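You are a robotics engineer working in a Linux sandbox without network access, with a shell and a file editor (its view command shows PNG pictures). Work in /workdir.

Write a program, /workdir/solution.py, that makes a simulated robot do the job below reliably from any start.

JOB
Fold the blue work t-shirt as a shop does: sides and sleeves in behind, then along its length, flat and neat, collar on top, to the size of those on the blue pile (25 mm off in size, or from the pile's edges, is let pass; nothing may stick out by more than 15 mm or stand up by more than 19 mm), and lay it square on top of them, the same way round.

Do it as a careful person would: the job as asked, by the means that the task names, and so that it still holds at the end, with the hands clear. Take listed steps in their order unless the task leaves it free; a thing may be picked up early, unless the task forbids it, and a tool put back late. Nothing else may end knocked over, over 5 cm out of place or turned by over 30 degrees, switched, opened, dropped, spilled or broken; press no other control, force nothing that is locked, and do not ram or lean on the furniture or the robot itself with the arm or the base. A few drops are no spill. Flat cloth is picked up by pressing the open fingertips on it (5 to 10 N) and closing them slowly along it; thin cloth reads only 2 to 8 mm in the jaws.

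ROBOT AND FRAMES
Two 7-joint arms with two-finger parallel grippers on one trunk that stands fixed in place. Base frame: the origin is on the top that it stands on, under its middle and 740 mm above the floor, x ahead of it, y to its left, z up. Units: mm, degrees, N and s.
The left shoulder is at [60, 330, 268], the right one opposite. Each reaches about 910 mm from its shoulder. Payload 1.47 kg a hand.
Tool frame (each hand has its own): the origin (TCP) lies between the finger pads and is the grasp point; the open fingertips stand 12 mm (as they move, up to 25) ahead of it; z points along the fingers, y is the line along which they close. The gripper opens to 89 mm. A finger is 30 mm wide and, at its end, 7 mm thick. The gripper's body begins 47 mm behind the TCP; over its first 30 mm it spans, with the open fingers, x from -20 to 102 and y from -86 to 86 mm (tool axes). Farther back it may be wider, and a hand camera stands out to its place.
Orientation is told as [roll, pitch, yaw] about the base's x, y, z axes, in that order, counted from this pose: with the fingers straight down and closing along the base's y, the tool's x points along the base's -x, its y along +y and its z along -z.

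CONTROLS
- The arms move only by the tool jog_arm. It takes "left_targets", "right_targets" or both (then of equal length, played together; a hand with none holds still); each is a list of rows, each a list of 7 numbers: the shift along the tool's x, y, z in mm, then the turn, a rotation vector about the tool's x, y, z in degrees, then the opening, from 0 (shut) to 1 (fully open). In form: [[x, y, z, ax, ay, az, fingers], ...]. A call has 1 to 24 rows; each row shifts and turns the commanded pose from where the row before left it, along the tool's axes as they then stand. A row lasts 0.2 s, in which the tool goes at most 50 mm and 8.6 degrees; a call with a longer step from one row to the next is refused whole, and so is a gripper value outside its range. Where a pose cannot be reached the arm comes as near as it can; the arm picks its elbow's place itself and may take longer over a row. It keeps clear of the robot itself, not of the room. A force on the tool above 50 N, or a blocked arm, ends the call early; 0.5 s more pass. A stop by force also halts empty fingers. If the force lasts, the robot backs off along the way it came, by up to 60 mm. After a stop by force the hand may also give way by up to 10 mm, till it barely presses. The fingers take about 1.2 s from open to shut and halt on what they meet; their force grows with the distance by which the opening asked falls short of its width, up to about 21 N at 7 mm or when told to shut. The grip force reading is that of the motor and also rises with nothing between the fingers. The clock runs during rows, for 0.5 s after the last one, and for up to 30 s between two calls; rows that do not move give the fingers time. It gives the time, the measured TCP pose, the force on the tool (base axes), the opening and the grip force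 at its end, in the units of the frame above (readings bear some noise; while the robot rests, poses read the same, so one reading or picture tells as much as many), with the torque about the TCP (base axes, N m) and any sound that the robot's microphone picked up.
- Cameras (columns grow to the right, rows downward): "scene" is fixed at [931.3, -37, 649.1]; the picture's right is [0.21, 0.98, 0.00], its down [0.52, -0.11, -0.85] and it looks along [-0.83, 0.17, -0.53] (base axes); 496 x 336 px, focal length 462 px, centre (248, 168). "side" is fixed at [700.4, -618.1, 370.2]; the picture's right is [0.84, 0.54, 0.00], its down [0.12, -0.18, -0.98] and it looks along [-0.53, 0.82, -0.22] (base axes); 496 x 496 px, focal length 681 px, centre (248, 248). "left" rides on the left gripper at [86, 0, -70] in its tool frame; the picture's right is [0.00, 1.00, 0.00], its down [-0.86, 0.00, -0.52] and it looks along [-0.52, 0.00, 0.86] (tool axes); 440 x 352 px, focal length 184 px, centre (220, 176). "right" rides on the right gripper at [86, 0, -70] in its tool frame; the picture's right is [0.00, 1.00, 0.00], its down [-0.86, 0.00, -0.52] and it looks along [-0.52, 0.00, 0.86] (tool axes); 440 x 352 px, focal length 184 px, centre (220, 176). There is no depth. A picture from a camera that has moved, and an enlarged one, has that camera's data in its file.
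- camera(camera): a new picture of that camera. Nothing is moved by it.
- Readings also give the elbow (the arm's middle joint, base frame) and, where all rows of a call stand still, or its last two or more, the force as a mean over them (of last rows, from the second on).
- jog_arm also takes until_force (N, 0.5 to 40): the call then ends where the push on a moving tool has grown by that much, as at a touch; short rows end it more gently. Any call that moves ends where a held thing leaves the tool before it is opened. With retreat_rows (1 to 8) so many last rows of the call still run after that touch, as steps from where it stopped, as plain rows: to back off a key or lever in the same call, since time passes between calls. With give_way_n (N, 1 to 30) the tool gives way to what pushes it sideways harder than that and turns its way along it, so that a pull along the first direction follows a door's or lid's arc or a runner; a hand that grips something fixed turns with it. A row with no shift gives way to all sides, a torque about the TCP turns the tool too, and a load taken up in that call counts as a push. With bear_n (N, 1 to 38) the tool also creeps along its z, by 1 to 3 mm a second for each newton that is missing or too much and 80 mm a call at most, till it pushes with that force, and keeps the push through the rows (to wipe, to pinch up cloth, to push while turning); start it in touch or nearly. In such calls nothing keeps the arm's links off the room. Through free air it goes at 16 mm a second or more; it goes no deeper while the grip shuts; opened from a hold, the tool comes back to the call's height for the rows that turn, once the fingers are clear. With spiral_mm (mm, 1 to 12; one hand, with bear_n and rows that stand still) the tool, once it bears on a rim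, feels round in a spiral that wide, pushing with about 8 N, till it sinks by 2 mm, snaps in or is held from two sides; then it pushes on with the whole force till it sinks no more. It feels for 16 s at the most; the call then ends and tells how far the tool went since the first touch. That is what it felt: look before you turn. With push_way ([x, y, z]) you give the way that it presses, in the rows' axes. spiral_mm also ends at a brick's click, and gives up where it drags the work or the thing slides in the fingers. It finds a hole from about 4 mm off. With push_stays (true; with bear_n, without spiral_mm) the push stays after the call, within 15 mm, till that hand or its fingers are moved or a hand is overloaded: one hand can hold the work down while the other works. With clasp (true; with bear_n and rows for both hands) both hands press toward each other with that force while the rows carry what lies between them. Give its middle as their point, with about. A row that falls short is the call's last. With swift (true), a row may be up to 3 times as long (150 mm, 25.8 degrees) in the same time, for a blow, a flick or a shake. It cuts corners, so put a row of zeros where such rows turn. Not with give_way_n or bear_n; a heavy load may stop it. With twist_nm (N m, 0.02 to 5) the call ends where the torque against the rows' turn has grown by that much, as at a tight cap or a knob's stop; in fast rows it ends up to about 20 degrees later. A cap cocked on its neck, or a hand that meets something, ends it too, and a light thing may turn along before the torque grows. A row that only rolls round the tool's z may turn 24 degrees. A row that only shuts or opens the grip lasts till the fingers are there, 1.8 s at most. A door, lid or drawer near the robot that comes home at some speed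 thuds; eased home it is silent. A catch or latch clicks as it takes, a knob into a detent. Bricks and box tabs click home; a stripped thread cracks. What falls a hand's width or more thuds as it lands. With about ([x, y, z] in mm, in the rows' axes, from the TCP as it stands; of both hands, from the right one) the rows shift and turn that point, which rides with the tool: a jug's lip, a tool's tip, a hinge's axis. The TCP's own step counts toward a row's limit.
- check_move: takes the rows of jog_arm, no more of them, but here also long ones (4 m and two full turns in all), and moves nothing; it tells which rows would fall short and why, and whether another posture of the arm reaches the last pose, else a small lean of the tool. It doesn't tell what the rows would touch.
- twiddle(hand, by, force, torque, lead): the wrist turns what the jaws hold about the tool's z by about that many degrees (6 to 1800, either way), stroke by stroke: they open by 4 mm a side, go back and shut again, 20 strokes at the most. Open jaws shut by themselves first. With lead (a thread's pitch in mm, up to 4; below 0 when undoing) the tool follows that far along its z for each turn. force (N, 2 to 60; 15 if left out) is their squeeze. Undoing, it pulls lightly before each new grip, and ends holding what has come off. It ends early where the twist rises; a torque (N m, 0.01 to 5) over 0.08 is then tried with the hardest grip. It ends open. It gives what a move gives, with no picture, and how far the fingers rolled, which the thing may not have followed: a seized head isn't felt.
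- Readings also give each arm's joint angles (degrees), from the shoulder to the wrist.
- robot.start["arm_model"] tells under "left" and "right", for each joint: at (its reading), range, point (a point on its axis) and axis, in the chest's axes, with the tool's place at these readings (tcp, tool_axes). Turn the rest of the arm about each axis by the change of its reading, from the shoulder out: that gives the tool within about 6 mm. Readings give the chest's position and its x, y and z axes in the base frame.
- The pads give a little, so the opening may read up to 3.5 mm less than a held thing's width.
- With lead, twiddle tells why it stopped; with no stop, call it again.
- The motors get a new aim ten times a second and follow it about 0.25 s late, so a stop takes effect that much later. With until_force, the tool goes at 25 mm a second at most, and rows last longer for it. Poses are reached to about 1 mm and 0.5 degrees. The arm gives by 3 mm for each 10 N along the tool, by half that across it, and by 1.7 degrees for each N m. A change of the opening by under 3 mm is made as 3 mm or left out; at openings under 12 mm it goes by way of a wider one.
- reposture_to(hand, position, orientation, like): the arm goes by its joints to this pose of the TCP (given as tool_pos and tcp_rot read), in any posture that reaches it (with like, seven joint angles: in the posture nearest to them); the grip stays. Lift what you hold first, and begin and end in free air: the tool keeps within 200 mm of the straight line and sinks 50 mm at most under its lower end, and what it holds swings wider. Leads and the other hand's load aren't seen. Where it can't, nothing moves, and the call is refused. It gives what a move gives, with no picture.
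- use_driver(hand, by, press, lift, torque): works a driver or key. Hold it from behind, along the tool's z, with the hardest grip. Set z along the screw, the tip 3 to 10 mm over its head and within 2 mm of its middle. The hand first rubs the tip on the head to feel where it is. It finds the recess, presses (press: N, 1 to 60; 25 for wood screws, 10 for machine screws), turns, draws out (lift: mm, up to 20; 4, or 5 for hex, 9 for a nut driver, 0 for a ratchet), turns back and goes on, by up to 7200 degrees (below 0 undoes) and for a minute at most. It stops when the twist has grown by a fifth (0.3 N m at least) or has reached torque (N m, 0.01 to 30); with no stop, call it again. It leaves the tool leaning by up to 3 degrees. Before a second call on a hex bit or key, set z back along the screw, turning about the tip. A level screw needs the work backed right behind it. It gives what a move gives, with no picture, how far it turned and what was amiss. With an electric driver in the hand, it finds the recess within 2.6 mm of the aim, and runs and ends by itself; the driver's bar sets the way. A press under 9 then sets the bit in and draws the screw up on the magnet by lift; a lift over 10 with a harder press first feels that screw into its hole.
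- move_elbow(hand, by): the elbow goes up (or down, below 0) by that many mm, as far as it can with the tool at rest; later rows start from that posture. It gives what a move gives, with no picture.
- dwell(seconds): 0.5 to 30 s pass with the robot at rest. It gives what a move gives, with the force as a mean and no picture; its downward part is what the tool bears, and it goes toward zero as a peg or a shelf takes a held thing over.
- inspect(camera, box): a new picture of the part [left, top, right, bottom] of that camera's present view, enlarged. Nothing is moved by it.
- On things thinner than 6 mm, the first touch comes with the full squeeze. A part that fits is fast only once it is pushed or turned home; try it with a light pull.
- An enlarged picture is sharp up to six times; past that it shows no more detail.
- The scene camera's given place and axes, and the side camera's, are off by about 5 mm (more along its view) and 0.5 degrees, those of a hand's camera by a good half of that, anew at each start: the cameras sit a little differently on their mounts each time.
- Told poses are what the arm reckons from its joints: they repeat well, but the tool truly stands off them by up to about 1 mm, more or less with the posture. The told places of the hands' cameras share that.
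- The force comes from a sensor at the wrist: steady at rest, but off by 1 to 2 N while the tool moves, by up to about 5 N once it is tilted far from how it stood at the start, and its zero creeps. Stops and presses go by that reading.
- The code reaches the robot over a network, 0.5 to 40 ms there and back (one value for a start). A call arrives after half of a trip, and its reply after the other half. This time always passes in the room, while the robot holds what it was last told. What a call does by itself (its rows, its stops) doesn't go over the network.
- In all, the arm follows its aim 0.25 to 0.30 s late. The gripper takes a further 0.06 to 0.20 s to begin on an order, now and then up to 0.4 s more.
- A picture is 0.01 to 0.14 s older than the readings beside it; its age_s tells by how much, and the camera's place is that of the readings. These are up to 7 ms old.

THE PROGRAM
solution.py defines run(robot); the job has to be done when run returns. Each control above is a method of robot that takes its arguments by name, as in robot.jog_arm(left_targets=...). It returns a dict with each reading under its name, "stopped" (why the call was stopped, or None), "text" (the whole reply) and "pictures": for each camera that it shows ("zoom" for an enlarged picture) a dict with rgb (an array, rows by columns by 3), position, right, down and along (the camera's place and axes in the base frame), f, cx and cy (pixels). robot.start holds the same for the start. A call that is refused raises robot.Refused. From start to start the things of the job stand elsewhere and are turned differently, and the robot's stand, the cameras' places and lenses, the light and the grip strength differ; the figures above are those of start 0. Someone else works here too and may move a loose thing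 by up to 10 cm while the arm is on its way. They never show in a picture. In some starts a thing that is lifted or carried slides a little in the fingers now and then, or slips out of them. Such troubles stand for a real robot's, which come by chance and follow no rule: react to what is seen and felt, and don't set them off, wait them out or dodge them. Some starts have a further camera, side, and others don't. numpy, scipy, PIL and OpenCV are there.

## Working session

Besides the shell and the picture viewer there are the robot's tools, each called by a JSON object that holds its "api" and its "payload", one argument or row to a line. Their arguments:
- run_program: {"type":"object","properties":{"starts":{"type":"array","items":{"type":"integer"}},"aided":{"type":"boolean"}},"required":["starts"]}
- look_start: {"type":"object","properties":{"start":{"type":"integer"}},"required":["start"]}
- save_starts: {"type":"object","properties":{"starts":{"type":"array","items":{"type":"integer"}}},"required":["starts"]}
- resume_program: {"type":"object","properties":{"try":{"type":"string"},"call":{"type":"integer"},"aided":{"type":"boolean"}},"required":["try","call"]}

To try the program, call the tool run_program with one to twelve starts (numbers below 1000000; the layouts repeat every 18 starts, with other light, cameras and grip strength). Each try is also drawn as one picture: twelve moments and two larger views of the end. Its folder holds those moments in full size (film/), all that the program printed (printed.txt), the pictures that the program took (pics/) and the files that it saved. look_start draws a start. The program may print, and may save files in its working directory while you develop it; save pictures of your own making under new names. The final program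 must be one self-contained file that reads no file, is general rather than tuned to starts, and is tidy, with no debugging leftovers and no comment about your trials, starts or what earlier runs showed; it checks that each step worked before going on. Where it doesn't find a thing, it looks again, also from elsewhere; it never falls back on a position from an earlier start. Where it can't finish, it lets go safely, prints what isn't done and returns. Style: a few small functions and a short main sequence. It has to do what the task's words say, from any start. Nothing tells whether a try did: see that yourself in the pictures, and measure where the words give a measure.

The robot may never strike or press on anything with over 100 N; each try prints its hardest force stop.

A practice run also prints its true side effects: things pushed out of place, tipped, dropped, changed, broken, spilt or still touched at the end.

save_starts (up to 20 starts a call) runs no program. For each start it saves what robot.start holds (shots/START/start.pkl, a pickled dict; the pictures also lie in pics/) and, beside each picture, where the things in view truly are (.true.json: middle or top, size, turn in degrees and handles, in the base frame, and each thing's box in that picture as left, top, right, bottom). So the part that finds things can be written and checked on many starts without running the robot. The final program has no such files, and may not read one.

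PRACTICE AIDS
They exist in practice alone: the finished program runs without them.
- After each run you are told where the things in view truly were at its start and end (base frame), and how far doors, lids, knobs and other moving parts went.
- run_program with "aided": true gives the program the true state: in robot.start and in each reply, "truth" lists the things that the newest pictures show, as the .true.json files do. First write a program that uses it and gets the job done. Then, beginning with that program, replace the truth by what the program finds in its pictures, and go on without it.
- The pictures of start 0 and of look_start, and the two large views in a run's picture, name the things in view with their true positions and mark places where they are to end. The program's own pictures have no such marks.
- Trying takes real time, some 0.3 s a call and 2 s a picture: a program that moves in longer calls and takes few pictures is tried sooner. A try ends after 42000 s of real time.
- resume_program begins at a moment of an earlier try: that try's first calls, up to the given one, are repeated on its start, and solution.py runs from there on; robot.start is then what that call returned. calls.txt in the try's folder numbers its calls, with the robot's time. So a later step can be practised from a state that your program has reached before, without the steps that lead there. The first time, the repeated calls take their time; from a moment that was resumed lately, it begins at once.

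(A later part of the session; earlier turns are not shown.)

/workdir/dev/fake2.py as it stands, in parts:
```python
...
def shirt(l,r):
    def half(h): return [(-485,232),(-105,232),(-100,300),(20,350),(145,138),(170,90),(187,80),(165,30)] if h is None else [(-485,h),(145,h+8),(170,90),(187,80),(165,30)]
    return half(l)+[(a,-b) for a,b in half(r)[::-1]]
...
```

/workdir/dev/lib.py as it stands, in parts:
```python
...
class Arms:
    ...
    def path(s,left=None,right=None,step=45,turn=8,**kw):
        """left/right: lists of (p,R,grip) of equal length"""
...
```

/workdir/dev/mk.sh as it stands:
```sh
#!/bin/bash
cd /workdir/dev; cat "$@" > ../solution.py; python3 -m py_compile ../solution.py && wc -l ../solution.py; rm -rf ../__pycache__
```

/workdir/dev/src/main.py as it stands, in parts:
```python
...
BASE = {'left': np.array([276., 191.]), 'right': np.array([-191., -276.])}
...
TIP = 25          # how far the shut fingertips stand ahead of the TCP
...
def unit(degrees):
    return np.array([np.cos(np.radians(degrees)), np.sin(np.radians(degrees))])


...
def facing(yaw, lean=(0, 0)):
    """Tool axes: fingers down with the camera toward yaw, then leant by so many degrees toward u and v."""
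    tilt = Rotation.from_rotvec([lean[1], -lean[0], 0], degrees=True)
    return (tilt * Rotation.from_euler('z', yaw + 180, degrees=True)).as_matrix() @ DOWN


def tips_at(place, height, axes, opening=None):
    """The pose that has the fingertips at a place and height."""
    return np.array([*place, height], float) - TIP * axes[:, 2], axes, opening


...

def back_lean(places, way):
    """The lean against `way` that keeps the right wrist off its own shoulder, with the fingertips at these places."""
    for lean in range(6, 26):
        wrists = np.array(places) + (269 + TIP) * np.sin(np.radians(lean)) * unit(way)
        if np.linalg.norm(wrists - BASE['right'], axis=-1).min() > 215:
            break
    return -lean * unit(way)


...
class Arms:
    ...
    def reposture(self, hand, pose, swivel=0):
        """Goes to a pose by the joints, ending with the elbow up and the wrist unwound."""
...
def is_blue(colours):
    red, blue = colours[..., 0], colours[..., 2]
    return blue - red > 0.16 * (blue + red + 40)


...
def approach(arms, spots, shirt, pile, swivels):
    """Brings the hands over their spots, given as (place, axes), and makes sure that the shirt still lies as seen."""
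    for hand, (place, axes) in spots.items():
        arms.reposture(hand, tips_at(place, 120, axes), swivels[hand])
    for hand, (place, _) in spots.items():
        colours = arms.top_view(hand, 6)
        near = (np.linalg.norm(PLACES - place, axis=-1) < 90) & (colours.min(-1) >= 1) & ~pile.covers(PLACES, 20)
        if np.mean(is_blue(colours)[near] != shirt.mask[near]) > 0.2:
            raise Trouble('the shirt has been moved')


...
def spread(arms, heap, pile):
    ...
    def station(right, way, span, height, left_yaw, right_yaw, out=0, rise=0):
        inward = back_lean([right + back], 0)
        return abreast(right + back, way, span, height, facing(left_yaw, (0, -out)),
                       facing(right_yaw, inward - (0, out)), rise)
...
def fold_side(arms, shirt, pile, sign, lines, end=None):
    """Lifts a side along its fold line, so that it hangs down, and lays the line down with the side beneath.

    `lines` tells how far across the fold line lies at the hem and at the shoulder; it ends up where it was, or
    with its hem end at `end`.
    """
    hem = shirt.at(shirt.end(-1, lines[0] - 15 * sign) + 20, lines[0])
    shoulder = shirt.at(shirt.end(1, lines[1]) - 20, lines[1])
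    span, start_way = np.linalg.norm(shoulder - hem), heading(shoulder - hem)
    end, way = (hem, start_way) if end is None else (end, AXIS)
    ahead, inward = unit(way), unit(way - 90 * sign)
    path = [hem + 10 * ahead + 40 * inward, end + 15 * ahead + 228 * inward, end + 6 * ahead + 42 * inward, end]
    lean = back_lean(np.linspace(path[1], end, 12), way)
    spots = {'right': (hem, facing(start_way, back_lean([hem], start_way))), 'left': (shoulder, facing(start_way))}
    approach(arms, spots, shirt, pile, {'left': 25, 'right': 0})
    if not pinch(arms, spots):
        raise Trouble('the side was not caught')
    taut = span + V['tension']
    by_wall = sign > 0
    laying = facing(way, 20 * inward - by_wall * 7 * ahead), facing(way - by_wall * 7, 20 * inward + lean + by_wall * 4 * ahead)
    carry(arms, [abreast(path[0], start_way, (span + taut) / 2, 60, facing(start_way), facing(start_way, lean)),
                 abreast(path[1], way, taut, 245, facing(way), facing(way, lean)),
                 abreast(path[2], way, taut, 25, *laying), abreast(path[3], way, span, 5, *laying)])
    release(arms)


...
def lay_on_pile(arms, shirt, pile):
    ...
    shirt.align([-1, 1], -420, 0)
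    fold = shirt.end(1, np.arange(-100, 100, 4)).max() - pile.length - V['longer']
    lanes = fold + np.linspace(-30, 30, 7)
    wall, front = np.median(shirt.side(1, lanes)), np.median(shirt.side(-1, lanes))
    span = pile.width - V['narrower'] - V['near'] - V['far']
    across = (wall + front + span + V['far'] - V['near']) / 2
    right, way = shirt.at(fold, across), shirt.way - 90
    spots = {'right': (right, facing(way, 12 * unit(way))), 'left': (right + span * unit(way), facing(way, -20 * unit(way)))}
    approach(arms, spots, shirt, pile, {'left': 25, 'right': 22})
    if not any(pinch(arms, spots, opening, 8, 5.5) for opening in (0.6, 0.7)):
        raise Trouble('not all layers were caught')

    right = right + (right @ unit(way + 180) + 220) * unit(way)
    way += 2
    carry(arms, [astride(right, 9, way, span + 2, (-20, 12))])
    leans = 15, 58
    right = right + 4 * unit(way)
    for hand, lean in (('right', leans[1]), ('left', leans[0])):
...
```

View /workdir/start0/pics/000_scene.png

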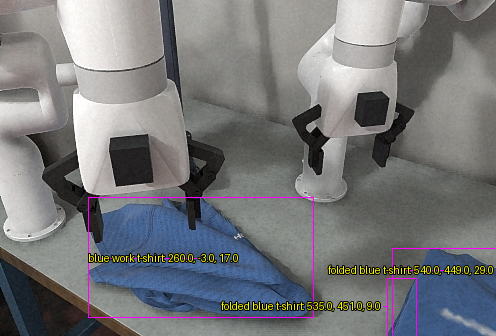

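```bash
cd /workdir/dev; python3 - <<'E'
import re
s=open('src/main.py').read()
s=s.replace('''def back_lean(places, way):
    """The lean against `way` that keeps the right wrist off its own shoulder, with the fingertips at these places."""
    for lean in range(6, 26):
        wrists = np.array(places) + (269 + TIP) * np.sin(np.radians(lean)) * unit(way)
        if np.linalg.norm(wrists - BASE['right'], axis=-1).min() > 215:
            break
''','''def back_lean(hand, places, way):
    """The lean against `way` that keeps a wrist off its own shoulder, with the fingertips at these places."""
    for lean in range(6, 26):
        wrists = np.array(places) + (269 + TIP) * np.sin(np.radians(lean)) * unit(way)
        if np.linalg.norm(wrists - BASE[hand], axis=-1).min() > 220:
            break
''')
s=s.replace("back_lean([right + back], 0)","back_lean('right', [right + back], 0)")
s=s.replace("lean = back_lean(np.linspace(path[1], end, 12), way)","lean = back_lean('right', np.linspace(path[1], end, 12), way)")
s=s.replace("back_lean([hem], start_way)","back_lean('right', [hem], start_way)")
s=s.replace("""    laying = facing(way, 20 * inward - by_wall * 7 * ahead), facing(way - by_wall * 7, 20 * inward + lean + by_wall * 4 * ahead)
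""","""    laying = (facing(way, 20 * inward + by_wall * back_lean('left', [end + span * ahead - 100 * inward], way)),
              facing(way - by_wall * 7, 20 * inward + lean + by_wall * 4 * ahead))
""")
s=s.replace("""        if np.mean(is_blue(colours)[near] != shirt.mask[near]) > 0.2:
""","""        print('mismatch', hand, near.sum(), np.mean(is_blue(colours)[near] != shirt.mask[near]).round(2))
        if np.mean(is_blue(colours)[near] != shirt.mask[near]) > 0.45:
""")
s=s.replace("""    approach(arms, spots, shirt, pile, {'left': 25, 'right': 22})
""","""    arms.reposture('left', tips_at((540, -200), 200, facing(way)), 10)
    approach(arms, spots, shirt, pile, {'left': 25, 'right': 22})
""")
open('src/main.py','w').write(s)
E
./mk.sh src/main.py src/wrap.py; for n in 0 4 16 5 6 13 7 9 10 2 3 1; do python3 fake2.py 1 $n 2>&1 | grep -v -e SHIRT -e LAYOUT -e mismatch | grep -v -e '!pole [-0-9]* r [a-z0-9]*$' -e '\] !lim [1-9] r J4$' | cut -c1-230; done
```

```text
666 ../solution.py
start 0
   # PILE [699. -65.] 0.0 274 350 short [  4. -84.] back 60.0
   # PILE [699. -65.] 0.0 274 350 short [  4. -84.] back 60.0
 33  56.0 fold_wall_side l[445, 88, 27] q[-23, -20, -11, 178, 39, 36, -8] r[-132, -66, 27] q[77, -2, 40, 157, 5, 51, 59] !pole -15 r cam !lim 3 r J4
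 34  56.7 fold_wall_side l[445, 88, 27] q[-23, -20, -11, 178, 39, 36, -8] r[-132, -66, 27] q[77, -2, 40, 157, 5, 51, 59] !pole -15 r cam !lim 3 l J4
 35  57.8 fold_wall_side l[452, 102, 119] q[-37, -44, -8, 173, 21, 63, 6] r[-125, -53, 119] q[78, -18, 37, 150, 12, 72, 52] !pole -9 r cam !lim 4 l J4
   # PILE [699. -65.] 0.0 274 350 short [  4. -84.] back 60.0
 48  77.8 fold_front_side l[507, -169, 28] q[-11, 28, 28, 118, -20, 59, 90] r[-59, -328, 26] q[38, -11, -18, 168, -3, 53, -37] !pole -27 r f2 !lim 4 r J4
   # PILE [699. -65.] 0.0 274 350 short [  4. -84.] back 60.0
   # DRAPE span 157 tilt 1 short [ -4. -84.]
over [  0. -10.  -4.  -4.] (None, 0)
119 {'wall': (47, 'elb', 'fold_front_side'), 'back': (-19, 'up', 'fold_front_side'), 'self': (31, 'l wri-col', 'fold_wall_side'), 'pole': (-27, 'r f2', 'fold_front_side'), 'lim': (2, 'r J4', 'fold_front_side'), 'short': (0, 'right
start 4
   # PILE [712.4 -98.1] 2.9 275 349 short [-12. -66.] back 48.0
 14  21.6 spread     l[215, -114, 225] q[59, -23, -3, 138, 1, 74, 26] r[128, -236, 32] q[30, -3, 23, 159, 3, 23, -41] !arms 32 Lbody-Rf2
   # PILE [712.3 -98.2] 2.9 275 349 short [-12. -66.] back 48.0
 33  55.8 fold_wall_side l[455, 90, 28] q[-24, -20, -10, 177, 40, 34, -9] r[-121, -64, 28] q[76, -2, 40, 157, 3, 50, 60] !pole -18 r cam !lim 3 r J4
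 34  56.5 fold_wall_side l[455, 90, 28] q[-24, -20, -10, 177, 40, 34, -9] r[-121, -64, 28] q[76, -2, 40, 157, 3, 50, 60] !pole -18 r cam !lim 4 l J4
 35  57.6 fold_wall_side l[461, 104, 119] q[-37, -44, -7, 173, 21, 61, 6] r[-115, -50, 119] q[78, -18, 37, 150, 11, 71, 53] !pole -7 r cam !lim 5 l J4
   # PILE [712.3 -98.2] 2.9 275 349 short [-12. -66.] back 48.0
 48  77.4 fold_front_side l[520, -168, 28] q[-13, 28, 27, 116, -21, 60, 89] r[-49, -327, 27] q[38, -11, -18, 168, -1, 51, -38] !pole -24 r f2 !lim 4 r J4
   # PILE [712.3 -98.2] 2.9 275 349 short [-12. -66.] back 48.0
   # DRAPE span 158 tilt 0 short [-12. -66.]
over [-0. -9. -4. -3.] (None, 0)
118 {'wall': (56, 'elb', 'fold_front_side'), 'back': (-22, 'up', 'fold_front_side'), 'arms': (32, 'Lbody-Rf2', 'spread'), 'self': (32, 'l wri-col', 'fold_wall_side'), 'pole': (-24, 'r f2', 'fold_front_side'), 'lim': (2, 'r J4', 'f
start 16
   # PILE [689.3 -66.2] 15.7 275 350 short [-66. -54.] back 60.0
   # PILE [689.5 -65.9] 15.4 275 350 short [-64. -54.] back 60.0
 33  56.0 fold_wall_side l[444, 88, 27] q[-23, -19, -12, 177, 39, 37, -9] r[-132, -66, 27] q[77, -2, 40, 157, 5, 51, 59] !pole -15 r cam !lim 3 r J4
 34  56.7 fold_wall_side l[444, 88, 27] q[-23, -19, -12, 177, 39, 37, -9] r[-132, -66, 27] q[77, -2, 40, 157, 5, 51, 59] !pole -15 r cam !lim 4 l J4
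   # PILE [689.5 -65.9] 15.4 275 350 short [-64. -54.] back 60.0
 48  77.6 fold_front_side l[508, -170, 28] q[-11, 28, 28, 118, -20, 59, 90] r[-59, -329, 26] q[38, -10, -18, 168, -3, 53, -37] !pole -25 r f2 !lim 4 r J4
   # PILE [689.5 -65.9] 15.4 275 350 short [-64. -54.] back 60.0
   # DRAPE span 158 tilt 0 short [-64. -54.]
over [-1. -8. -3. -3.] (None, 0)
119 {'wall': (47, 'elb', 'fold_front_side'), 'back': (-19, 'up', 'fold_front_side'), 'self': (32, 'r wri-col', 'fold_wall_side'), 'pole': (-25, 'r f2', 'fold_front_side'), 'lim': (2, 'r J4', 'fold_wall_side'), 'short': (0, 'right'
start 5
   # PILE [783.4 -33.7] -9.0 274 352 short [132. -20.] back 18.0
   # PILE [783.3 -33.8] -8.8 274 352 short [131. -20.] back 17.0
 33  55.6 fold_wall_side l[483, 96, 28] q[-24, -18, -8, 176, 45, 28, -13] r[-94, -58, 28] q[74, -3, 41, 157, -4, 47, 64] !pole -16 r cam !lim 3 r J4
 34  56.3 fold_wall_side l[483, 96, 28] q[-24, -18, -8, 176, 45, 28, -13] r[-94, -58, 28] q[74, -3, 41, 157, -4, 47, 64] !pole -16 r cam !lim 5 l J4
 35  57.4 fold_wall_side l[485, 109, 121] q[-39, -44, -4, 173, 23, 56, 4] r[-91, -46, 121] q[77, -19, 37, 150, 7, 67, 54] !pole -7 r cam !lim 5 l J4
   # PILE [783.3 -33.8] -8.8 274 352 short [131. -20.] back 17.0
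 48  77.4 fold_front_side l[552, -160, 28] q[-15, 30, 27, 114, -22, 61, 86] r[-21, -321, 28] q[40, -12, -19, 168, 4, 47, -41] !pole -23 r f2 !lim 4 r J4
   # PILE [783.3 -33.8] -8.8 274 352 short [131. -20.] back 17.0
   # PILE [748.7 -33.4] -9.3 274 352 short [105. -54.] back 54.0
 68 104.1 lay_on_pile l[540, -200, 225] q[1, 1, 10, 117, 0, 63, -19] r[210, -40, 144] q[59, 9, 22, 121, -17, 56, 121] !arms 24 Lsho-Rf2
   # DRAPE span 157 tilt 14 short [ -5. -54.]
over [-1. -8. -3. -3.] (None, 0)
133 {'wall': (60, 'elb', 'lay_on_pile'), 'back': (-20, 'up', 'fold_front_side'), 'arms': (24, 'Lsho-Rf2', 'lay_on_pile'), 'self': (36, 'r wri-col', 'fold_front_side'), 'pole': (-23, 'r f2', 'fold_front_side'), 'lim': (2, 'r J4', '
start 6
   # PILE [793.8 -86.9] 17.8 275 351 short [12. 55.] back 15.0
 14  22.0 spread     l[250, -114, 225] q[54, -23, -4, 139, -1, 75, 21] r[172, -243, 32] q[31, 4, 19, 151, -3, 25, -43] !arms 31 Lbody-Rf2
   # PILE [793.7 -87.1] 18.0 275 351 short [12. 55.] back 15.0
 33  56.6 fold_wall_side l[483, 96, 28] q[-24, -18, -8, 176, 45, 28, -13] r[-92, -58, 28] q[74, -3, 41, 157, -4, 46, 65] !pole -15 r cam !lim 3 r J4
 35  58.4 fold_wall_side l[485, 108, 121] q[-39, -44, -4, 173, 23, 56, 4] r[-90, -45, 121] q[77, -20, 38, 151, 6, 66, 55] !pole -7 r cam !lim 5 l J4
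   # PILE [793.7 -87.1] 18.0 275 351 short [12. 55.] back 15.0
 48  78.4 fold_front_side l[551, -161, 28] q[-15, 30, 27, 114, -22, 61, 86] r[-19, -321, 28] q[41, -12, -19, 167, 4, 47, -42] !pole -23 r f2 !lim 4 r J4
   # PILE [793.7 -87.1] 18.0 275 351 short [12. 55.] back 15.0
   # PILE [758.6 -87. ] 18.1 275 351 short [-20.  21.] back 15.0
 68 104.9 lay_on_pile l[540, -200, 225] q[1, 1, 10, 117, 0, 63, -19] r[211, -39, 144] q[59, 9, 22, 121, -18, 56, 121] !arms 23 Lsho-Rf2
 72 108.6 lay_on_pile l[255, -202, 31] q[23, 21, 23, 127, -3, 54, 18] r[211, -39, 31] q[61, 22, 18, 125, -28, 42, 131] !arms 34 Lsho-Rf2
   # DRAPE span 158 tilt 0 short [-20.  21.]
 83 127.6 lay_on_pile l[877, -206, 80] q[-1, 55, -13, 64, -2, 54, 57] r[693, -261, 69] q[40, 95, 36, 20, 0, 8, -42] !short -19 right
 85 129.4 lay_on_pile l[860, -248, 170] q[2, 55, -13, 47, -2, 70, 58] r[695, -305, 157] q[41, 94, 51, 4, -19, 26, -37] !short -20 right
 86 131.3 lay_on_pile l[860, -248, 170] q[2, 55, -13, 47, -2, 70, 58] r[505, -316, 293] q[40, 66, 97, 4, -91, 105, -1] !short -133 right
over [-2. -9. -3. -4.] (None, 0)
134 {'wall': (61, 'up', 'spread'), 'back': (-17, 'up', 'fold_front_side'), 'arms': (23, 'Lsho-Rf2', 'lay_on_pile'), 'self': (34, 'r wri-col', 'fold_wall_side'), 'pole': (-23, 'r f2', 'fold_front_side'), 'lim': (2, 'r J4', 'fold_wa
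start 13
   # PILE [793.2 -46.7] -1.9 275 351 short [101.   3.] back 15.0
 14  22.0 spread     l[257, -114, 225] q[55, -24, -6, 139, -2, 75, 20] r[185, -226, 32] q[32, 7, 20, 148, -5, 26, -43] !arms 20 Lbody-Rf2
   # PILE [793.1 -46.9] -1.7 275 351 short [100.   4.] back 15.0
 33  56.6 fold_wall_side l[483, 96, 28] q[-24, -18, -8, 176, 45, 28, -13] r[-92, -58, 28] q[74, -3, 41, 157, -4, 46, 65] !pole -15 r cam !lim 3 r J4
 35  58.4 fold_wall_side l[485, 108, 121] q[-39, -44, -4, 173, 23, 56, 4] r[-90, -45, 121] q[77, -20, 38, 151, 6, 66, 55] !pole -7 r cam !lim 5 l J4
   # PILE [793.1 -46.9] -1.7 275 351 short [100.   4.] back 15.0
 48  78.4 fold_front_side l[551, -161, 28] q[-15, 30, 27, 114, -22, 61, 86] r[-18, -320, 28] q[40, -11, -18, 167, 5, 47, -42] !pole -23 r f2 !lim 4 r J4
   # PILE [793.1 -46.9] -1.7 275 351 short [100.   4.] back 15.0
   # PILE [758.5 -47.2] -2.1 275 351 short [ 72. -31.] back 16.0
 68 104.9 lay_on_pile l[540, -200, 225] q[1, 1, 10, 117, 0, 63, -19] r[212, -39, 144] q[59, 9, 22, 121, -18, 56, 121] !arms 23 Lsho-Rf2
 72 108.6 lay_on_pile l[255, -202, 31] q[23, 21, 23, 127, -3, 54, 18] r[211, -39, 31] q[61, 22, 18, 124, -28, 42, 131] !arms 34 Lsho-Rf2
   # DRAPE span 158 tilt 10 short [ -6. -31.]
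over [-1. -9. -3. -3.] (None, 0)
134 {'wall': (60, 'up', 'spread'), 'back': (-22, 'up', 'fold_front_side'), 'arms': (20, 'Lbody-Rf2', 'spread'), 'self': (34, 'r wri-col', 'fold_wall_side'), 'pole': (-23, 'r f2', 'fold_front_side'), 'lim': (2, 'r J4', 'fold_front_
start 7
   # PILE [ 784.5 -112.9] -5.9 275 351 short [ 82. -18.] back 15.0
   # PILE [ 784.5 -112.9] -6.0 275 351 short [ 83. -19.] back 15.0
 33  56.0 fold_wall_side l[483, 96, 28] q[-24, -18, -8, 176, 45, 28, -13] r[-92, -58, 28] q[74, -3, 41, 157, -4, 46, 65] !pole -15 r cam !lim 3 r J4
 35  57.8 fold_wall_side l[485, 108, 121] q[-39, -44, -4, 173, 23, 56, 4] r[-90, -45, 121] q[77, -20, 38, 151, 6, 66, 55] !pole -7 r cam !lim 5 l J4
   # PILE [ 784.5 -112.9] -6.0 275 351 short [ 83. -19.] back 15.0
 48  77.8 fold_front_side l[551, -161, 28] q[-15, 30, 27, 114, -22, 61, 86] r[-19, -321, 28] q[41, -12, -19, 167, 4, 47, -42] !pole -23 r f2 !lim 4 r J4
   # PILE [ 784.5 -112.9] -6.0 275 351 short [ 83. -19.] back 15.0
   # PILE [ 749.4 -113. ] -6.2 275 351 short [ 53. -53.] back 33.0
 68 104.3 lay_on_pile l[540, -200, 225] q[1, 1, 10, 117, 0, 63, -19] r[211, -39, 144] q[59, 9, 22, 121, -18, 56, 121] !arms 23 Lsho-Rf2
 72 108.0 lay_on_pile l[255, -202, 31] q[23, 21, 23, 127, -3, 54, 18] r[211, -39, 31] q[61, 22, 18, 124, -28, 42, 131] !arms 34 Lsho-Rf2
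   # DRAPE span 158 tilt 7 short [ -4. -53.]
over [-2. -9. -3. -3.] (None, 0)
132 {'wall': (67, 'up', 'spread'), 'back': (-17, 'up', 'fold_front_side'), 'arms': (23, 'Lsho-Rf2', 'lay_on_pile'), 'self': (35, 'r wri-col', 'fold_wall_side'), 'pole': (-23, 'r f2', 'fold_front_side'), 'lim': (2, 'r J4', 'fold_wa
start 9
   # PILE [ 800.5 -136.6] 4.9 275 350 short [44. 24.] back 15.0
   # PILE [ 800.5 -136.5] 5.0 275 350 short [44. 25.] back 15.0
 33  56.2 fold_wall_side l[483, 96, 28] q[-24, -18, -8, 176, 45, 28, -13] r[-92, -58, 28] q[74, -3, 41, 157, -4, 46, 65] !pole -15 r cam !lim 3 r J4
 34  56.9 fold_wall_side l[483, 96, 28] q[-24, -18, -8, 176, 45, 28, -13] r[-92, -58, 28] q[74, -3, 41, 157, -4, 46, 65] !pole -15 r cam !lim 5 l J4
 35  58.0 fold_wall_side l[485, 108, 121] q[-39, -44, -4, 173, 23, 56, 4] r[-90, -45, 121] q[77, -20, 38, 150, 6, 66, 55] !pole -7 r cam !lim 5 l J4
   # PILE [ 800.5 -136.5] 5.0 275 350 short [44. 25.] back 15.0
 48  78.0 fold_front_side l[551, -161, 28] q[-15, 30, 27, 114, -22, 61, 86] r[-19, -321, 28] q[41, -12, -19, 167, 4, 47, -41] !pole -23 r f2 !lim 4 r J4
   # PILE [ 800.5 -136.5] 5.0 275 350 short [44. 25.] back 15.0
   # PILE [ 765.4 -136.6] 5.0 275 350 short [ 12. -10.] back 15.0
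 68 104.1 lay_on_pile l[540, -200, 225] q[1, 1, 10, 117, 0, 63, -19] r[212, -39, 144] q[59, 9, 22, 121, -18, 56, 121] !arms 23 Lsho-Rf2
 69 106.3 lay_on_pile l[256, -202, 144] q[21, 7, 25, 122, 3, 71, 15] r[212, -39, 144] q[59, 9, 22, 121, -18, 56, 121] !arms 35 Lsho-Rf2
 72 107.8 lay_on_pile l[256, -202, 31] q[23, 21, 23, 127, -3, 54, 18] r[212, -39, 31] q[61, 22, 18, 124, -28, 42, 131] !arms 33 Lsho-Rf2
   # DRAPE span 158 tilt 2 short [ -4. -10.]
over [ 0. -9. -3. -3.] (None, 0)
132 {'wall': (76, 'elb', 'spread'), 'back': (-18, 'up', 'fold_front_side'), 'self': (35, 'r wri-col', 'fold_wall_side'), 'pole': (-23, 'r f2', 'fold_front_side'), 'lim': (2, 'r J4', 'fold_wall_side'), 'short': (0, 'right', 'lay_on
start 10
   # PILE [ 775.3 -105.3] -9.1 275 350 short [ 92. -34.] back 15.0
 14  21.4 spread     l[243, -114, 225] q[59, -24, -7, 139, -2, 75, 23] r[149, -213, 32] q[29, 1, 26, 155, -2, 24, -32] !arms 32 Lbody-Rf2
   # PILE [ 775.3 -105.3] -9.3 275 350 short [ 93. -35.] back 16.0
 33  55.8 fold_wall_side l[483, 96, 28] q[-24, -18, -8, 176, 45, 28, -13] r[-92, -58, 28] q[74, -3, 41, 157, -4, 46, 65] !pole -15 r cam !lim 3 r J4
 35  57.6 fold_wall_side l[485, 109, 121] q[-39, -44, -4, 173, 23, 56, 4] r[-91, -45, 121] q[77, -20, 38, 151, 7, 66, 55] !pole -7 r cam !lim 5 l J4
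   # PILE [ 775.3 -105.3] -9.3 275 350 short [ 93. -35.] back 16.0
 48  77.4 fold_front_side l[551, -161, 28] q[-15, 30, 27, 114, -22, 61, 86] r[-21, -321, 28] q[40, -12, -19, 168, 4, 47, -41] !pole -23 r f2 !lim 4 r J4
   # PILE [ 775.3 -105.3] -9.3 275 350 short [ 93. -35.] back 16.0
   # PILE [ 740.1 -105.3] -8.5 275 350 short [ 59. -67.] back 48.0
 68 104.1 lay_on_pile l[540, -200, 225] q[1, 1, 10, 117, 0, 63, -19] r[212, -39, 144] q[59, 9, 22, 121, -18, 56, 121] !arms 23 Lsho-Rf2
 72 107.8 lay_on_pile l[255, -201, 31] q[23, 21, 23, 127, -3, 53, 18] r[211, -39, 31] q[61, 22, 18, 124, -28, 42, 131] !arms 34 Lsho-Rf2
   # DRAPE span 158 tilt 8 short [ -7. -67.]
over [-0. -8. -3. -2.] (None, 0)
132 {'wall': (61, 'up', 'spread'), 'back': (-20, 'up', 'fold_front_side'), 'arms': (23, 'Lsho-Rf2', 'lay_on_pile'), 'self': (34, 'r wri-col', 'fold_wall_side'), 'pole': (-23, 'r f2', 'fold_front_side'), 'lim': (2, 'r J4', 'fold_wa
start 2
   # PILE [ 784.7 -116. ] 2.0 275 351 short [48.  1.] back 15.0
 14  22.0 spread     l[242, -137, 225] q[50, -19, 0, 135, 1, 74, 20] r[173, -267, 32] q[31, 4, 15, 151, -3, 25, -52] !arms 24 Lbody-Rf2
   # PILE [ 784.6 -116. ] 2.2 275 351 short [47.  2.] back 15.0
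 33  56.4 fold_wall_side l[483, 96, 28] q[-24, -18, -8, 176, 45, 28, -13] r[-92, -58, 28] q[74, -3, 41, 157, -4, 46, 65] !pole -15 r cam !lim 3 r J4
 35  58.2 fold_wall_side l[485, 108, 121] q[-39, -44, -4, 173, 23, 56, 4] r[-90, -45, 121] q[77, -20, 38, 151, 6, 66, 55] !pole -7 r cam !lim 5 l J4
   # PILE [ 784.6 -116. ] 2.2 275 351 short [47.  2.] back 15.0
 48  78.2 fold_front_side l[551, -161, 28] q[-15, 30, 27, 114, -22, 61, 86] r[-19, -321, 28] q[41, -11, -19, 167, 4, 47, -42] !pole -23 r f2 !lim 4 r J4
   # PILE [ 784.6 -116. ] 2.2 275 351 short [47.  2.] back 15.0
   # PILE [ 749.6 -116.5] 2.2 275 351 short [ 16. -32.] back 15.0
 68 104.3 lay_on_pile l[540, -200, 225] q[1, 1, 10, 117, 0, 63, -19] r[211, -39, 144] q[59, 9, 22, 121, -18, 56, 121] !arms 23 Lsho-Rf2
 72 108.0 lay_on_pile l[255, -202, 31] q[23, 21, 23, 127, -3, 54, 18] r[211, -39, 31] q[61, 22, 18, 124, -28, 42, 131] !arms 34 Lsho-Rf2
   # DRAPE span 158 tilt 2 short [ -0. -32.]
over [-0. -9. -3. -3.] (None, 0)
133 {'wall': (74, 'up', 'spread'), 'back': (-17, 'up', 'fold_front_side'), 'arms': (23, 'Lsho-Rf2', 'lay_on_pile'), 'self': (35, 'r wri-col', 'fold_wall_side'), 'pole': (-23, 'r f2', 'fold_front_side'), 'lim': (2, 'r J4', 'fold_wa
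start 3
   # PILE [ 796.7 -102. ] 2.0 275 351 short [64. 13.] back 15.0
   # PILE [ 796.7 -102. ] 2.0 275 351 short [64. 13.] back 15.0
 33  56.2 fold_wall_side l[483, 96, 28] q[-24, -18, -8, 176, 45, 28, -13] r[-92, -58, 28] q[74, -3, 41, 157, -4, 46, 65] !pole -15 r cam !lim 3 r J4
 35  58.0 fold_wall_side l[485, 108, 121] q[-39, -44, -4, 173, 23, 56, 4] r[-90, -45, 121] q[77, -20, 38, 151, 6, 66, 55] !pole -7 r cam !lim 5 l J4
   # PILE [ 796.7 -102. ] 2.0 275 351 short [64. 13.] back 15.0
 48  78.0 fold_front_side l[551, -161, 28] q[-15, 30, 27, 114, -22, 61, 86] r[-19, -321, 28] q[41, -11, -19, 167, 4, 47, -42] !pole -23 r f2 !lim 4 r J4
   # PILE [ 796.7 -102. ] 2.0 275 351 short [64. 13.] back 15.0
   # PILE [ 761.6 -101.4] 1.9 275 351 short [ 33. -21.] back 15.0
 68 104.3 lay_on_pile l[540, -200, 225] q[1, 1, 10, 117, 0, 63, -19] r[211, -40, 144] q[59, 9, 22, 121, -17, 56, 121] !arms 24 Lsho-Rf2
 72 108.0 lay_on_pile l[255, -203, 31] q[23, 21, 23, 126, -3, 54, 18] r[211, -40, 31] q[61, 22, 18, 125, -28, 42, 131] !arms 35 Lsho-Rf2
   # DRAPE span 158 tilt 5 short [ -6. -21.]
over [-2. -9. -3. -4.] (None, 0)
133 {'wall': (56, 'up', 'spread'), 'back': (-17, 'up', 'fold_front_side'), 'arms': (24, 'Lsho-Rf2', 'lay_on_pile'), 'self': (35, 'r wri-col', 'fold_wall_side'), 'pole': (-23, 'r f2', 'fold_front_side'), 'lim': (2, 'r J4', 'fold_wa
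start 1
   # PILE [770.5 -84.3] 9.1 274 351 short [22.  7.] back 15.0
 14  22.2 spread     l[239, -170, 225] q[44, -12, 6, 129, 2, 73, 19] r[168, -299, 32] q[30, 3, 11, 152, -1, 25, -59] !arms 20 Lbody-Rf2
   # PILE [770.5 -84.1] 9.0 274 351 short [22.  7.] back 15.0
 33  56.4 fold_wall_side l[484, 96, 28] q[-23, -19, -8, 177, 46, 27, -13] r[-92, -58, 28] q[74, -3, 41, 157, -4, 46, 65] !pole -15 r cam !lim 3 r J4
 34  57.1 fold_wall_side l[484, 96, 28] q[-23, -19, -8, 177, 46, 27, -13] r[-92, -58, 28] q[74, -3, 41, 157, -4, 46, 65] !pole -15 r cam !lim 4 l J4
 35  58.2 fold_wall_side l[485, 109, 121] q[-39, -45, -3, 174, 24, 55, 4] r[-90, -45, 121] q[77, -20, 38, 151, 6, 66, 55] !pole -7 r cam !lim 4 l J4
   # PILE [770.5 -84.1] 9.0 274 351 short [22.  7.] back 15.0
 48  78.2 fold_front_side l[551, -160, 28] q[-15, 30, 27, 114, -22, 61, 86] r[-18, -320, 28] q[41, -12, -19, 167, 5, 47, -41] !pole -24 r f2 !lim 4 r J4
   # PILE [770.5 -84.1] 9.0 274 351 short [22.  7.] back 15.0
   # PILE [735.7 -84.5] 9.4 274 351 short [-10. -26.] back 15.0
 68 104.1 lay_on_pile l[540, -200, 225] q[1, 1, 10, 117, 0, 63, -19] r[211, -40, 144] q[59, 9, 22, 121, -18, 56, 121] !arms 24 Lsho-Rf2
 72 107.8 lay_on_pile l[255, -201, 31] q[23, 21, 23, 127, -3, 53, 18] r[211, -40, 31] q[61, 22, 18, 125, -28, 42, 131] !arms 35 Lsho-Rf2
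   # DRAPE span 157 tilt 0 short [-10. -26.]
over [ 17.  -9. 120.  -3.] (None, 0)
133 {'wall': (75, 'elb', 'spread'), 'back': (-18, 'up', 'fold_wall_side'), 'arms': (20, 'Lbody-Rf2', 'spread'), 'self': (33, 'l wri-col', 'fold_wall_side'), 'pole': (-24, 'r f2', 'fold_front_side'), 'lim': (2, 'r J4', 'fold_wall_s
```

```bash
cd /workdir/dev; cat > src/var.py <<'E'
VAR.update({3:dict(rise=50),5:dict(rise=50),2:dict(nudge=0),4:dict(near=50,far=50),9:dict(near=66,far=56)})
E
./mk.sh src/main.py src/wrap.py src/var.py
```

```text
667 ../solution.py
```

{"api": "run_program", "payload": {
  "starts": [0,2,3,4,5,6,7,9,10,12,13,16],
  "aided": true
}}

```text
start 0: the program ran to its end; ended at 129 s after 67 calls; force stops 0; side effects: none; picture: runs/017_start0/film.png
truly, at the start (base frame, mm): blue work t-shirt middle [260.0, -3.0, 17.0], its own corners (two of the hem, then the upper outer ends) [[237.0, -206.0, 2.0], [282.0, -28.0, 6.0], [282.0, -110.0, 1.0], [63.0, -201.0, 3.0]], the middle of its top edge [60.0, 14.0, 6.0], 29% lying open; folded blue t-shirt middle [540.0, 449.0, 29.0], turned 45.0 degrees; folded blue t-shirt middle [535.0, 451.0, 9.0], turned 42.0 degrees
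truly, at the end (base frame, mm): blue work t-shirt middle [295.0, 145.0, 13.0], its own corners (two of the hem, then the upper outer ends) [[179.0, -151.0, 2.0], [232.0, -135.0, 22.0], [509.0, 272.0, 4.0], [429.0, 212.0, 1.0]], the middle of its top edge [455.0, 315.0, 22.0], 36% lying open; folded blue t-shirt middle [545.0, 452.0, 29.0], turned 48.0 degrees; folded blue t-shirt middle [537.0, 450.0, 9.0], turned 46.0 degrees
mismatch left 6360 0.01
mismatch right 6355 0.01
mismatch left 5912 0.04
mismatch right 2812 0.01
mismatch left 3964 0.03
the side was not caught
mismatch right 3531 0.03
mismatch left 4044 0.02
the cloth slipped out of the fingers
Not done

start 2: the program ran to its end; ended at 159 s after 76 calls; force stops 0; side effects: none; picture: runs/017_start2/film.png
truly, at the start (base frame, mm): blue work t-shirt middle [302.0, 102.0, 17.0], its own corners (two of the hem, then the upper outer ends) [[306.0, -102.0, 2.0], [327.0, 81.0, 6.0], [339.0, 0.0, 1.0], [133.0, -120.0, 3.0]], the middle of its top edge [102.0, 93.0, 6.0], 29% lying open; folded blue t-shirt middle [636.0, 474.0, 29.0], turned 47.0 degrees; folded blue t-shirt middle [628.0, 473.0, 9.0], turned 45.0 degrees
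truly, at the end (base frame, mm): blue work t-shirt middle [290.0, 108.0, 14.0], its own corners (two of the hem, then the upper outer ends) [[162.0, -143.0, 2.0], [177.0, -178.0, 4.0], [351.0, 217.0, 6.0], [420.0, 203.0, 1.0]], the middle of its top edge [470.0, 298.0, 2.0], 41% lying open
mismatch left 6363 0.03
mismatch right 6363 0.03
mismatch left 6359 0.03
mismatch right 3524 0.03
mismatch left 5360 0.03
mismatch right 5663 0.03
mismatch left 6358 0.01
not all layers were caught
the cloth does not have the outline that it should
Not done

start 3: the program ran to its end; ended at 175 s after 102 calls; force stops 0; side effects: none; picture: runs/017_start3/film.png
truly, at the start (base frame, mm): blue work t-shirt middle [309.0, 124.0, 17.0], its own corners (two of the hem, then the upper outer ends) [[254.0, -73.0, 2.0], [326.0, 96.0, 6.0], [314.0, 15.0, 1.0], [83.0, -41.0, 3.0]], the middle of its top edge [113.0, 172.0, 6.0], 29% lying open
truly, at the end (base frame, mm): blue work t-shirt middle [609.0, 447.0, 54.0], its own corners (two of the hem, then the upper outer ends) [[435.0, 467.0, 50.0], [520.0, 572.0, 45.0], [502.0, 480.0, 65.0], [536.0, 519.0, 45.0]], the middle of its top edge [493.0, 588.0, 41.0], 27% lying open; folded blue t-shirt middle [608.0, 452.0, 29.0], turned 51.0 degrees; folded blue t-shirt middle [604.0, 455.0, 9.0], turned 48.0 degrees
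mismatch left 6360 0.04
mismatch right 6361 0.06
mismatch left 6359 0.03
mismatch right 4200 0.05
mismatch left 4726 0.03
mismatch right 5693 0.04
mismatch left 6363 0.03
over [ 6.  8. 24.  6.] (array([ 766.29838779, -119.92343112]), np.float64(-84.17213542203257))

start 4: the program ran to its end; ended at 182 s after 91 calls; force stops 0; side effects: none; picture: runs/017_start4/film.png
truly, at the start (base frame, mm): blue work t-shirt middle [275.0, 92.0, 17.0], its own corners (two of the hem, then the upper outer ends) [[248.0, -110.0, 2.0], [297.0, 67.0, 6.0], [296.0, -15.0, 1.0], [74.0, -101.0, 3.0]], the middle of its top edge [75.0, 114.0, 6.0], 29% lying open; folded blue t-shirt middle [573.0, 436.0, 29.0], turned 48.0 degrees; folded blue t-shirt middle [566.0, 434.0, 9.0], turned 45.0 degrees
truly, at the end (base frame, mm): blue work t-shirt middle [576.0, 448.0, 51.0], its own corners (two of the hem, then the upper outer ends) [[403.0, 492.0, 59.0], [505.0, 621.0, 44.0], [495.0, 483.0, 57.0], [482.0, 512.0, 45.0]], the middle of its top edge [480.0, 581.0, 44.0], 27% lying open; folded blue t-shirt middle [577.0, 446.0, 29.0], turned 48.0 degrees; folded blue t-shirt middle [570.0, 444.0, 9.0], turned 45.0 degrees
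mismatch left 6359 0.03
mismatch right 6354 0.01
mismatch left 5697 0.01
mismatch right 3696 0.0
mismatch left 3620 0.0
mismatch right 5723 0.03
mismatch left 6357 0.02
over [ 4.  2. 29. 20.] (array([744.04511849, -96.77575157]), np.float64(-89.31537450946584))

start 5: the program ran to its end; ended at 184 s after 86 calls; force stops 0; side effects: none; picture: runs/017_start5/film.png
truly, at the start (base frame, mm): blue work t-shirt middle [304.0, 94.0, 17.0], its own corners (two of the hem, then the upper outer ends) [[249.0, -103.0, 2.0], [322.0, 66.0, 6.0], [310.0, -15.0, 1.0], [78.0, -70.0, 3.0]], the middle of its top edge [109.0, 143.0, 6.0], 30% lying open; folded blue t-shirt middle [578.0, 531.0, 29.0], turned 36.0 degrees; folded blue t-shirt middle [574.0, 532.0, 9.0], turned 34.0 degrees
truly, at the end (base frame, mm): blue work t-shirt middle [273.0, 99.0, 13.0], its own corners (two of the hem, then the upper outer ends) [[109.0, -126.0, 2.0], [174.0, -172.0, 2.0], [385.0, 161.0, 4.0], [383.0, 186.0, 14.0]], the middle of its top edge [438.0, 301.0, 2.0], 42% lying open
mismatch left 6365 0.03
mismatch right 6360 0.01
mismatch left 6356 0.03
mismatch right 2965 0.01
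mismatch left 5296 0.04
mismatch right 5693 0.07
mismatch left 6354 0.01
not all layers were caught
the cloth does not have the outline that it should
Not done

start 6: the program ran to its end; ended at 209 s after 100 calls; force stops 0; side effects: none; picture: runs/017_start6/film.png
truly, at the start (base frame, mm): blue work t-shirt middle [298.0, 120.0, 17.0], its own corners (two of the hem, then the upper outer ends) [[286.0, -84.0, 2.0], [321.0, 96.0, 6.0], [327.0, 15.0, 1.0], [112.0, -89.0, 3.0]], the middle of its top edge [97.0, 126.0, 6.0], 29% lying open; folded blue t-shirt middle [622.0, 501.0, 29.0], turned 63.0 degrees
truly, at the end (base frame, mm): blue work t-shirt middle [574.0, 466.0, 54.0], its own corners (two of the hem, then the upper outer ends) [[378.0, 443.0, 31.0], [492.0, 637.0, 44.0], [516.0, 504.0, 44.0], [414.0, 487.0, 47.0]], the middle of its top edge [495.0, 623.0, 48.0], 28% lying open; folded blue t-shirt middle [582.0, 464.0, 29.0], turned 55.0 degrees; folded blue t-shirt middle [579.0, 462.0, 9.0], turned 54.0 degrees
mismatch left 6367 0.03
mismatch right 6354 0.02
mismatch left 6360 0.02
mismatch right 3665 0.02
mismatch left 6241 0.05
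mismatch right 5703 0.03
mismatch left 6363 0.0
over [ 3.  3. 45. 19.] (array([760.37301145, -97.64835327]), np.float64(-81.98282320481309))

start 7: the program crashed; ended at 124 s after 64 calls; force stops 0; side effects: none; picture: runs/017_start7/film.png
truly, at the start (base frame, mm): blue work t-shirt middle [322.0, 77.0, 17.0], its own corners (two of the hem, then the upper outer ends) [[290.0, -124.0, 2.0], [343.0, 52.0, 6.0], [340.0, -30.0, 1.0], [116.0, -112.0, 3.0]], the middle of its top edge [123.0, 103.0, 6.0], 29% lying open; folded blue t-shirt middle [634.0, 476.0, 29.0], turned 39.0 degrees; folded blue t-shirt middle [632.0, 480.0, 9.0], turned 37.0 degrees
truly, at the end (base frame, mm): blue work t-shirt middle [294.0, 128.0, 12.0], its own corners (two of the hem, then the upper outer ends) [[162.0, -164.0, 2.0], [151.0, -201.0, 2.0], [379.0, 262.0, 5.0], [435.0, 239.0, 1.0]], the middle of its top edge [462.0, 367.0, 2.0], 46% lying open; folded blue t-shirt middle [634.0, 476.0, 29.0], turned 39.0 degrees; folded blue t-shirt middle [632.0, 480.0, 9.0], turned 37.0 degrees
t 6366 0.02
stopped in row 2 (left hand): the arm was blocked (forearm on something outside); the commanded pose is now the measured one
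Traceback (most recent call last):
  File "solution.py", line 580, in run
    step(arms, shirt, pile)
    ~~~~^^^^^^^^^^^^^^^^^^^
  File "solution.py", line 626, in g
    try: r=f(arms,*a,**k)
           ~^^^^^^^^^^^^^
  File "solution.py", line 442, in fold_wall_side
    fold_side(arms, shirt, pile, 1, (half - 4, half - 4), np.array([-78, -64]) + setback(pile))
    ~~~~~~~~~^^^^^^^^^^^^^^^^^^^^^^^^^^^^^^^^^^^^^^^^^^^^^^^^^^^^^^^^^^^^^^^^^^^^^^^^^^^^^^^^^^
  File "solution.py", line 428, in fold_side
    if not pinch(arms, spots):
           ~~~~~^^^^^^^^^^^^^
  File "solution.py", line 346, in pinch
    arms.move(step=30, **{hand: [tips_at(place, 60, axes, opening), tips_at(place, 7, axes)]
    ~~~~~~~~~^^^^^^^^^^^^^^^^^^^^^^^^^^^^^^^^^^^^^^^^^^^^^^^^^^^^^^^^^^^^^^^^^^^^^^^^^^^^^^^
  File "solution.py", line 161, in move
    self.rows(rows)
    ~~~~~~~~~^^^^^^
  File "solution.py", line 141, in rows
    raise Trouble(reply['stopped'])
<run_path>.Trouble: stopped in row 2 (left hand): the arm was blocked (forearm on something outside); the commanded pose is now the measured one

During handling of the above exception, another exception occurred:

Traceback (most recent call last):
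  File "solution.py", line 586, in run
    let_go(arms)
    ~~~~~~^^^^^^
  File "solution.py", line 626, in g
    try: r=f(arms,*a,**k)
           ~^^^^^^^^^^^^^
  File "solution.py", line 570, in let_go
    release(arms)
    ~~~~~~~^^^^^^
  File "solution.py", line 364, in release
    arms.move(**{hand: [(drawn[hand], None, None), (drawn[hand] + [*away, 60], None, None)] for hand in HANDS})
    ~~~~~~~~~^^^^^^^^^^^^^^^^^^^^^^^^^^^^^^^^^^^^^^^^^^^^^^^^^^^^^^^^^^^^^^^^^^^^^^^^^^^^^^^^^^^^^^^^^^^^^^^^^^
  File "solution.py", line 161, in move
    self.rows(rows)
    ~~~~~~~~~^^^^^^
  File "solution.py", line 141, in rows
    raise Trouble(reply['stopped'])
<run_path>.Trouble: stopped in row 3 (left hand): the arm was blocked (forearm on something outside); the commanded pose is now the measured one

start 9: the program ran to its end; ended at 163 s after 87 calls; force stops 0; side effects: none; picture: runs/017_start9/film.png
truly, at the start (base frame, mm): blue work t-shirt middle [365.0, 66.0, 17.0], its own corners (two of the hem, then the upper outer ends) [[339.0, -137.0, 2.0], [386.0, 41.0, 6.0], [386.0, -41.0, 1.0], [165.0, -130.0, 3.0]], the middle of its top edge [164.0, 85.0, 6.0], 29% lying open; folded blue t-shirt middle [662.0, 471.0, 29.0], turned 50.0 degrees; folded blue t-shirt middle [653.0, 467.0, 9.0], turned 48.0 degrees
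truly, at the end (base frame, mm): blue work t-shirt middle [289.0, 115.0, 13.0], its own corners (two of the hem, then the upper outer ends) [[160.0, -135.0, 2.0], [173.0, -163.0, 2.0], [363.0, 228.0, 5.0], [437.0, 170.0, 1.0]], the middle of its top edge [470.0, 310.0, 2.0], 41% lying open
mismatch left 6358 0.04
mismatch right 6356 0.03
mismatch left 6364 0.02
mismatch right 3792 0.02
mismatch left 5858 0.03
mismatch right 5688 0.06
mismatch left 6366 0.03
not all layers were caught
the cloth does not have the outline that it should
Not done

start 10: the program ran to its end; ended at 186 s after 101 calls; force stops 0; side effects: none; picture: runs/017_start10/film.png
truly, at the start (base frame, mm): blue work t-shirt middle [283.0, 124.0, 17.0], its own corners (two of the hem, then the upper outer ends) [[248.0, -77.0, 2.0], [303.0, 98.0, 6.0], [299.0, 17.0, 1.0], [74.0, -61.0, 3.0]], the middle of its top edge [84.0, 153.0, 6.0], 29% lying open; folded blue t-shirt middle [622.0, 475.0, 29.0], turned 36.0 degrees; folded blue t-shirt middle [618.0, 477.0, 9.0], turned 34.0 degrees
truly, at the end (base frame, mm): blue work t-shirt middle [603.0, 437.0, 54.0], its own corners (two of the hem, then the upper outer ends) [[436.0, 461.0, 49.0], [539.0, 564.0, 50.0], [524.0, 491.0, 64.0], [522.0, 495.0, 48.0]], the middle of its top edge [493.0, 562.0, 41.0], 26% lying open; folded blue t-shirt middle [600.0, 436.0, 29.0], turned 46.0 degrees; folded blue t-shirt middle [596.0, 440.0, 9.0], turned 42.0 degrees
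mismatch left 6359 0.03
mismatch right 6359 0.0
mismatch left 6359 0.05
mismatch right 4839 0.0
mismatch left 4196 0.05
mismatch right 5681 0.03
mismatch left 6365 0.03
over [ 5.  0. 15. 10.] (array([ 746.00649025, -124.33459191]), np.float64(-89.87498671505344))

start 12: the program ran to its end; ended at 177 s after 102 calls; force stops 0; side effects: none; picture: runs/017_start12/film.png
truly, at the start (base frame, mm): blue work t-shirt middle [285.0, 129.0, 17.0], its own corners (two of the hem, then the upper outer ends) [[261.0, -74.0, 2.0], [306.0, 104.0, 6.0], [307.0, 22.0, 1.0], [88.0, -69.0, 3.0]], the middle of its top edge [84.0, 146.0, 6.0], 29% lying open
truly, at the end (base frame, mm): blue work t-shirt middle [607.0, 435.0, 53.0], its own corners (two of the hem, then the upper outer ends) [[462.0, 497.0, 59.0], [554.0, 617.0, 44.0], [505.0, 458.0, 63.0], [513.0, 508.0, 45.0]], the middle of its top edge [526.0, 590.0, 43.0], 27% lying open; folded blue t-shirt middle [612.0, 435.0, 29.0], turned 45.0 degrees; folded blue t-shirt middle [609.0, 441.0, 9.0], turned 41.0 degrees
mismatch left 6364 0.04
mismatch right 6361 0.01
mismatch left 6360 0.03
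mismatch right 3098 0.0
mismatch left 4551 0.03
mismatch right 5694 0.05
mismatch left 6354 0.04
over [12. -4. 20. 10.] (array([ 761.01475285, -123.68125535]), np.float64(87.34999988349688))

start 13: the program ran to its end; ended at 167 s after 87 calls; force stops 0; side effects: none; picture: runs/017_start13/film.png
truly, at the start (base frame, mm): blue work t-shirt middle [286.0, 141.0, 17.0], its own corners (two of the hem, then the upper outer ends) [[286.0, -64.0, 2.0], [311.0, 118.0, 6.0], [321.0, 37.0, 1.0], [113.0, -78.0, 3.0]], the middle of its top edge [85.0, 135.0, 6.0], 29% lying open; folded blue t-shirt middle [594.0, 529.0, 29.0], turned 43.0 degrees; folded blue t-shirt middle [589.0, 532.0, 9.0], turned 41.0 degrees
truly, at the end (base frame, mm): blue work t-shirt middle [266.0, 120.0, 13.0], its own corners (two of the hem, then the upper outer ends) [[154.0, -119.0, 1.0], [152.0, -163.0, 2.0], [335.0, 206.0, 5.0], [421.0, 198.0, 1.0]], the middle of its top edge [439.0, 326.0, 2.0], 40% lying open
mismatch left 6366 0.02
mismatch right 6361 0.0
mismatch left 6365 0.01
mismatch right 4283 0.01
mismatch left 5082 0.03
mismatch right 5706 0.01
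mismatch left 6366 0.01
not all layers were caught
the cloth does not have the outline that it should
Not done

start 16: the program ran to its end; ended at 153 s after 77 calls; force stops 0; side effects: none; picture: runs/017_start16/film.png
truly, at the start (base frame, mm): blue work t-shirt middle [278.0, 27.0, 17.0], its own corners (two of the hem, then the upper outer ends) [[257.0, -177.0, 2.0], [300.0, 2.0, 6.0], [302.0, -80.0, 1.0], [83.0, -173.0, 3.0]], the middle of its top edge [78.0, 42.0, 6.0], 29% lying open; folded blue t-shirt middle [534.0, 442.0, 29.0], turned 61.0 degrees; folded blue t-shirt middle [529.0, 438.0, 9.0], turned 58.0 degrees
truly, at the end (base frame, mm): blue work t-shirt middle [249.0, 64.0, 13.0], its own corners (two of the hem, then the upper outer ends) [[105.0, -157.0, 2.0], [143.0, -213.0, 2.0], [289.0, 168.0, 5.0], [407.0, 134.0, 1.0]], the middle of its top edge [428.0, 251.0, 2.0], 39% lying open
mismatch left 6355 0.07
mismatch right 6355 0.08
mismatch left 5519 0.02
mismatch right 2909 0.09
mismatch left 4700 0.03
mismatch right 5668 0.02
mismatch left 6355 0.01
not all layers were caught
no sleeve and hem corner lie free
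Not done
```

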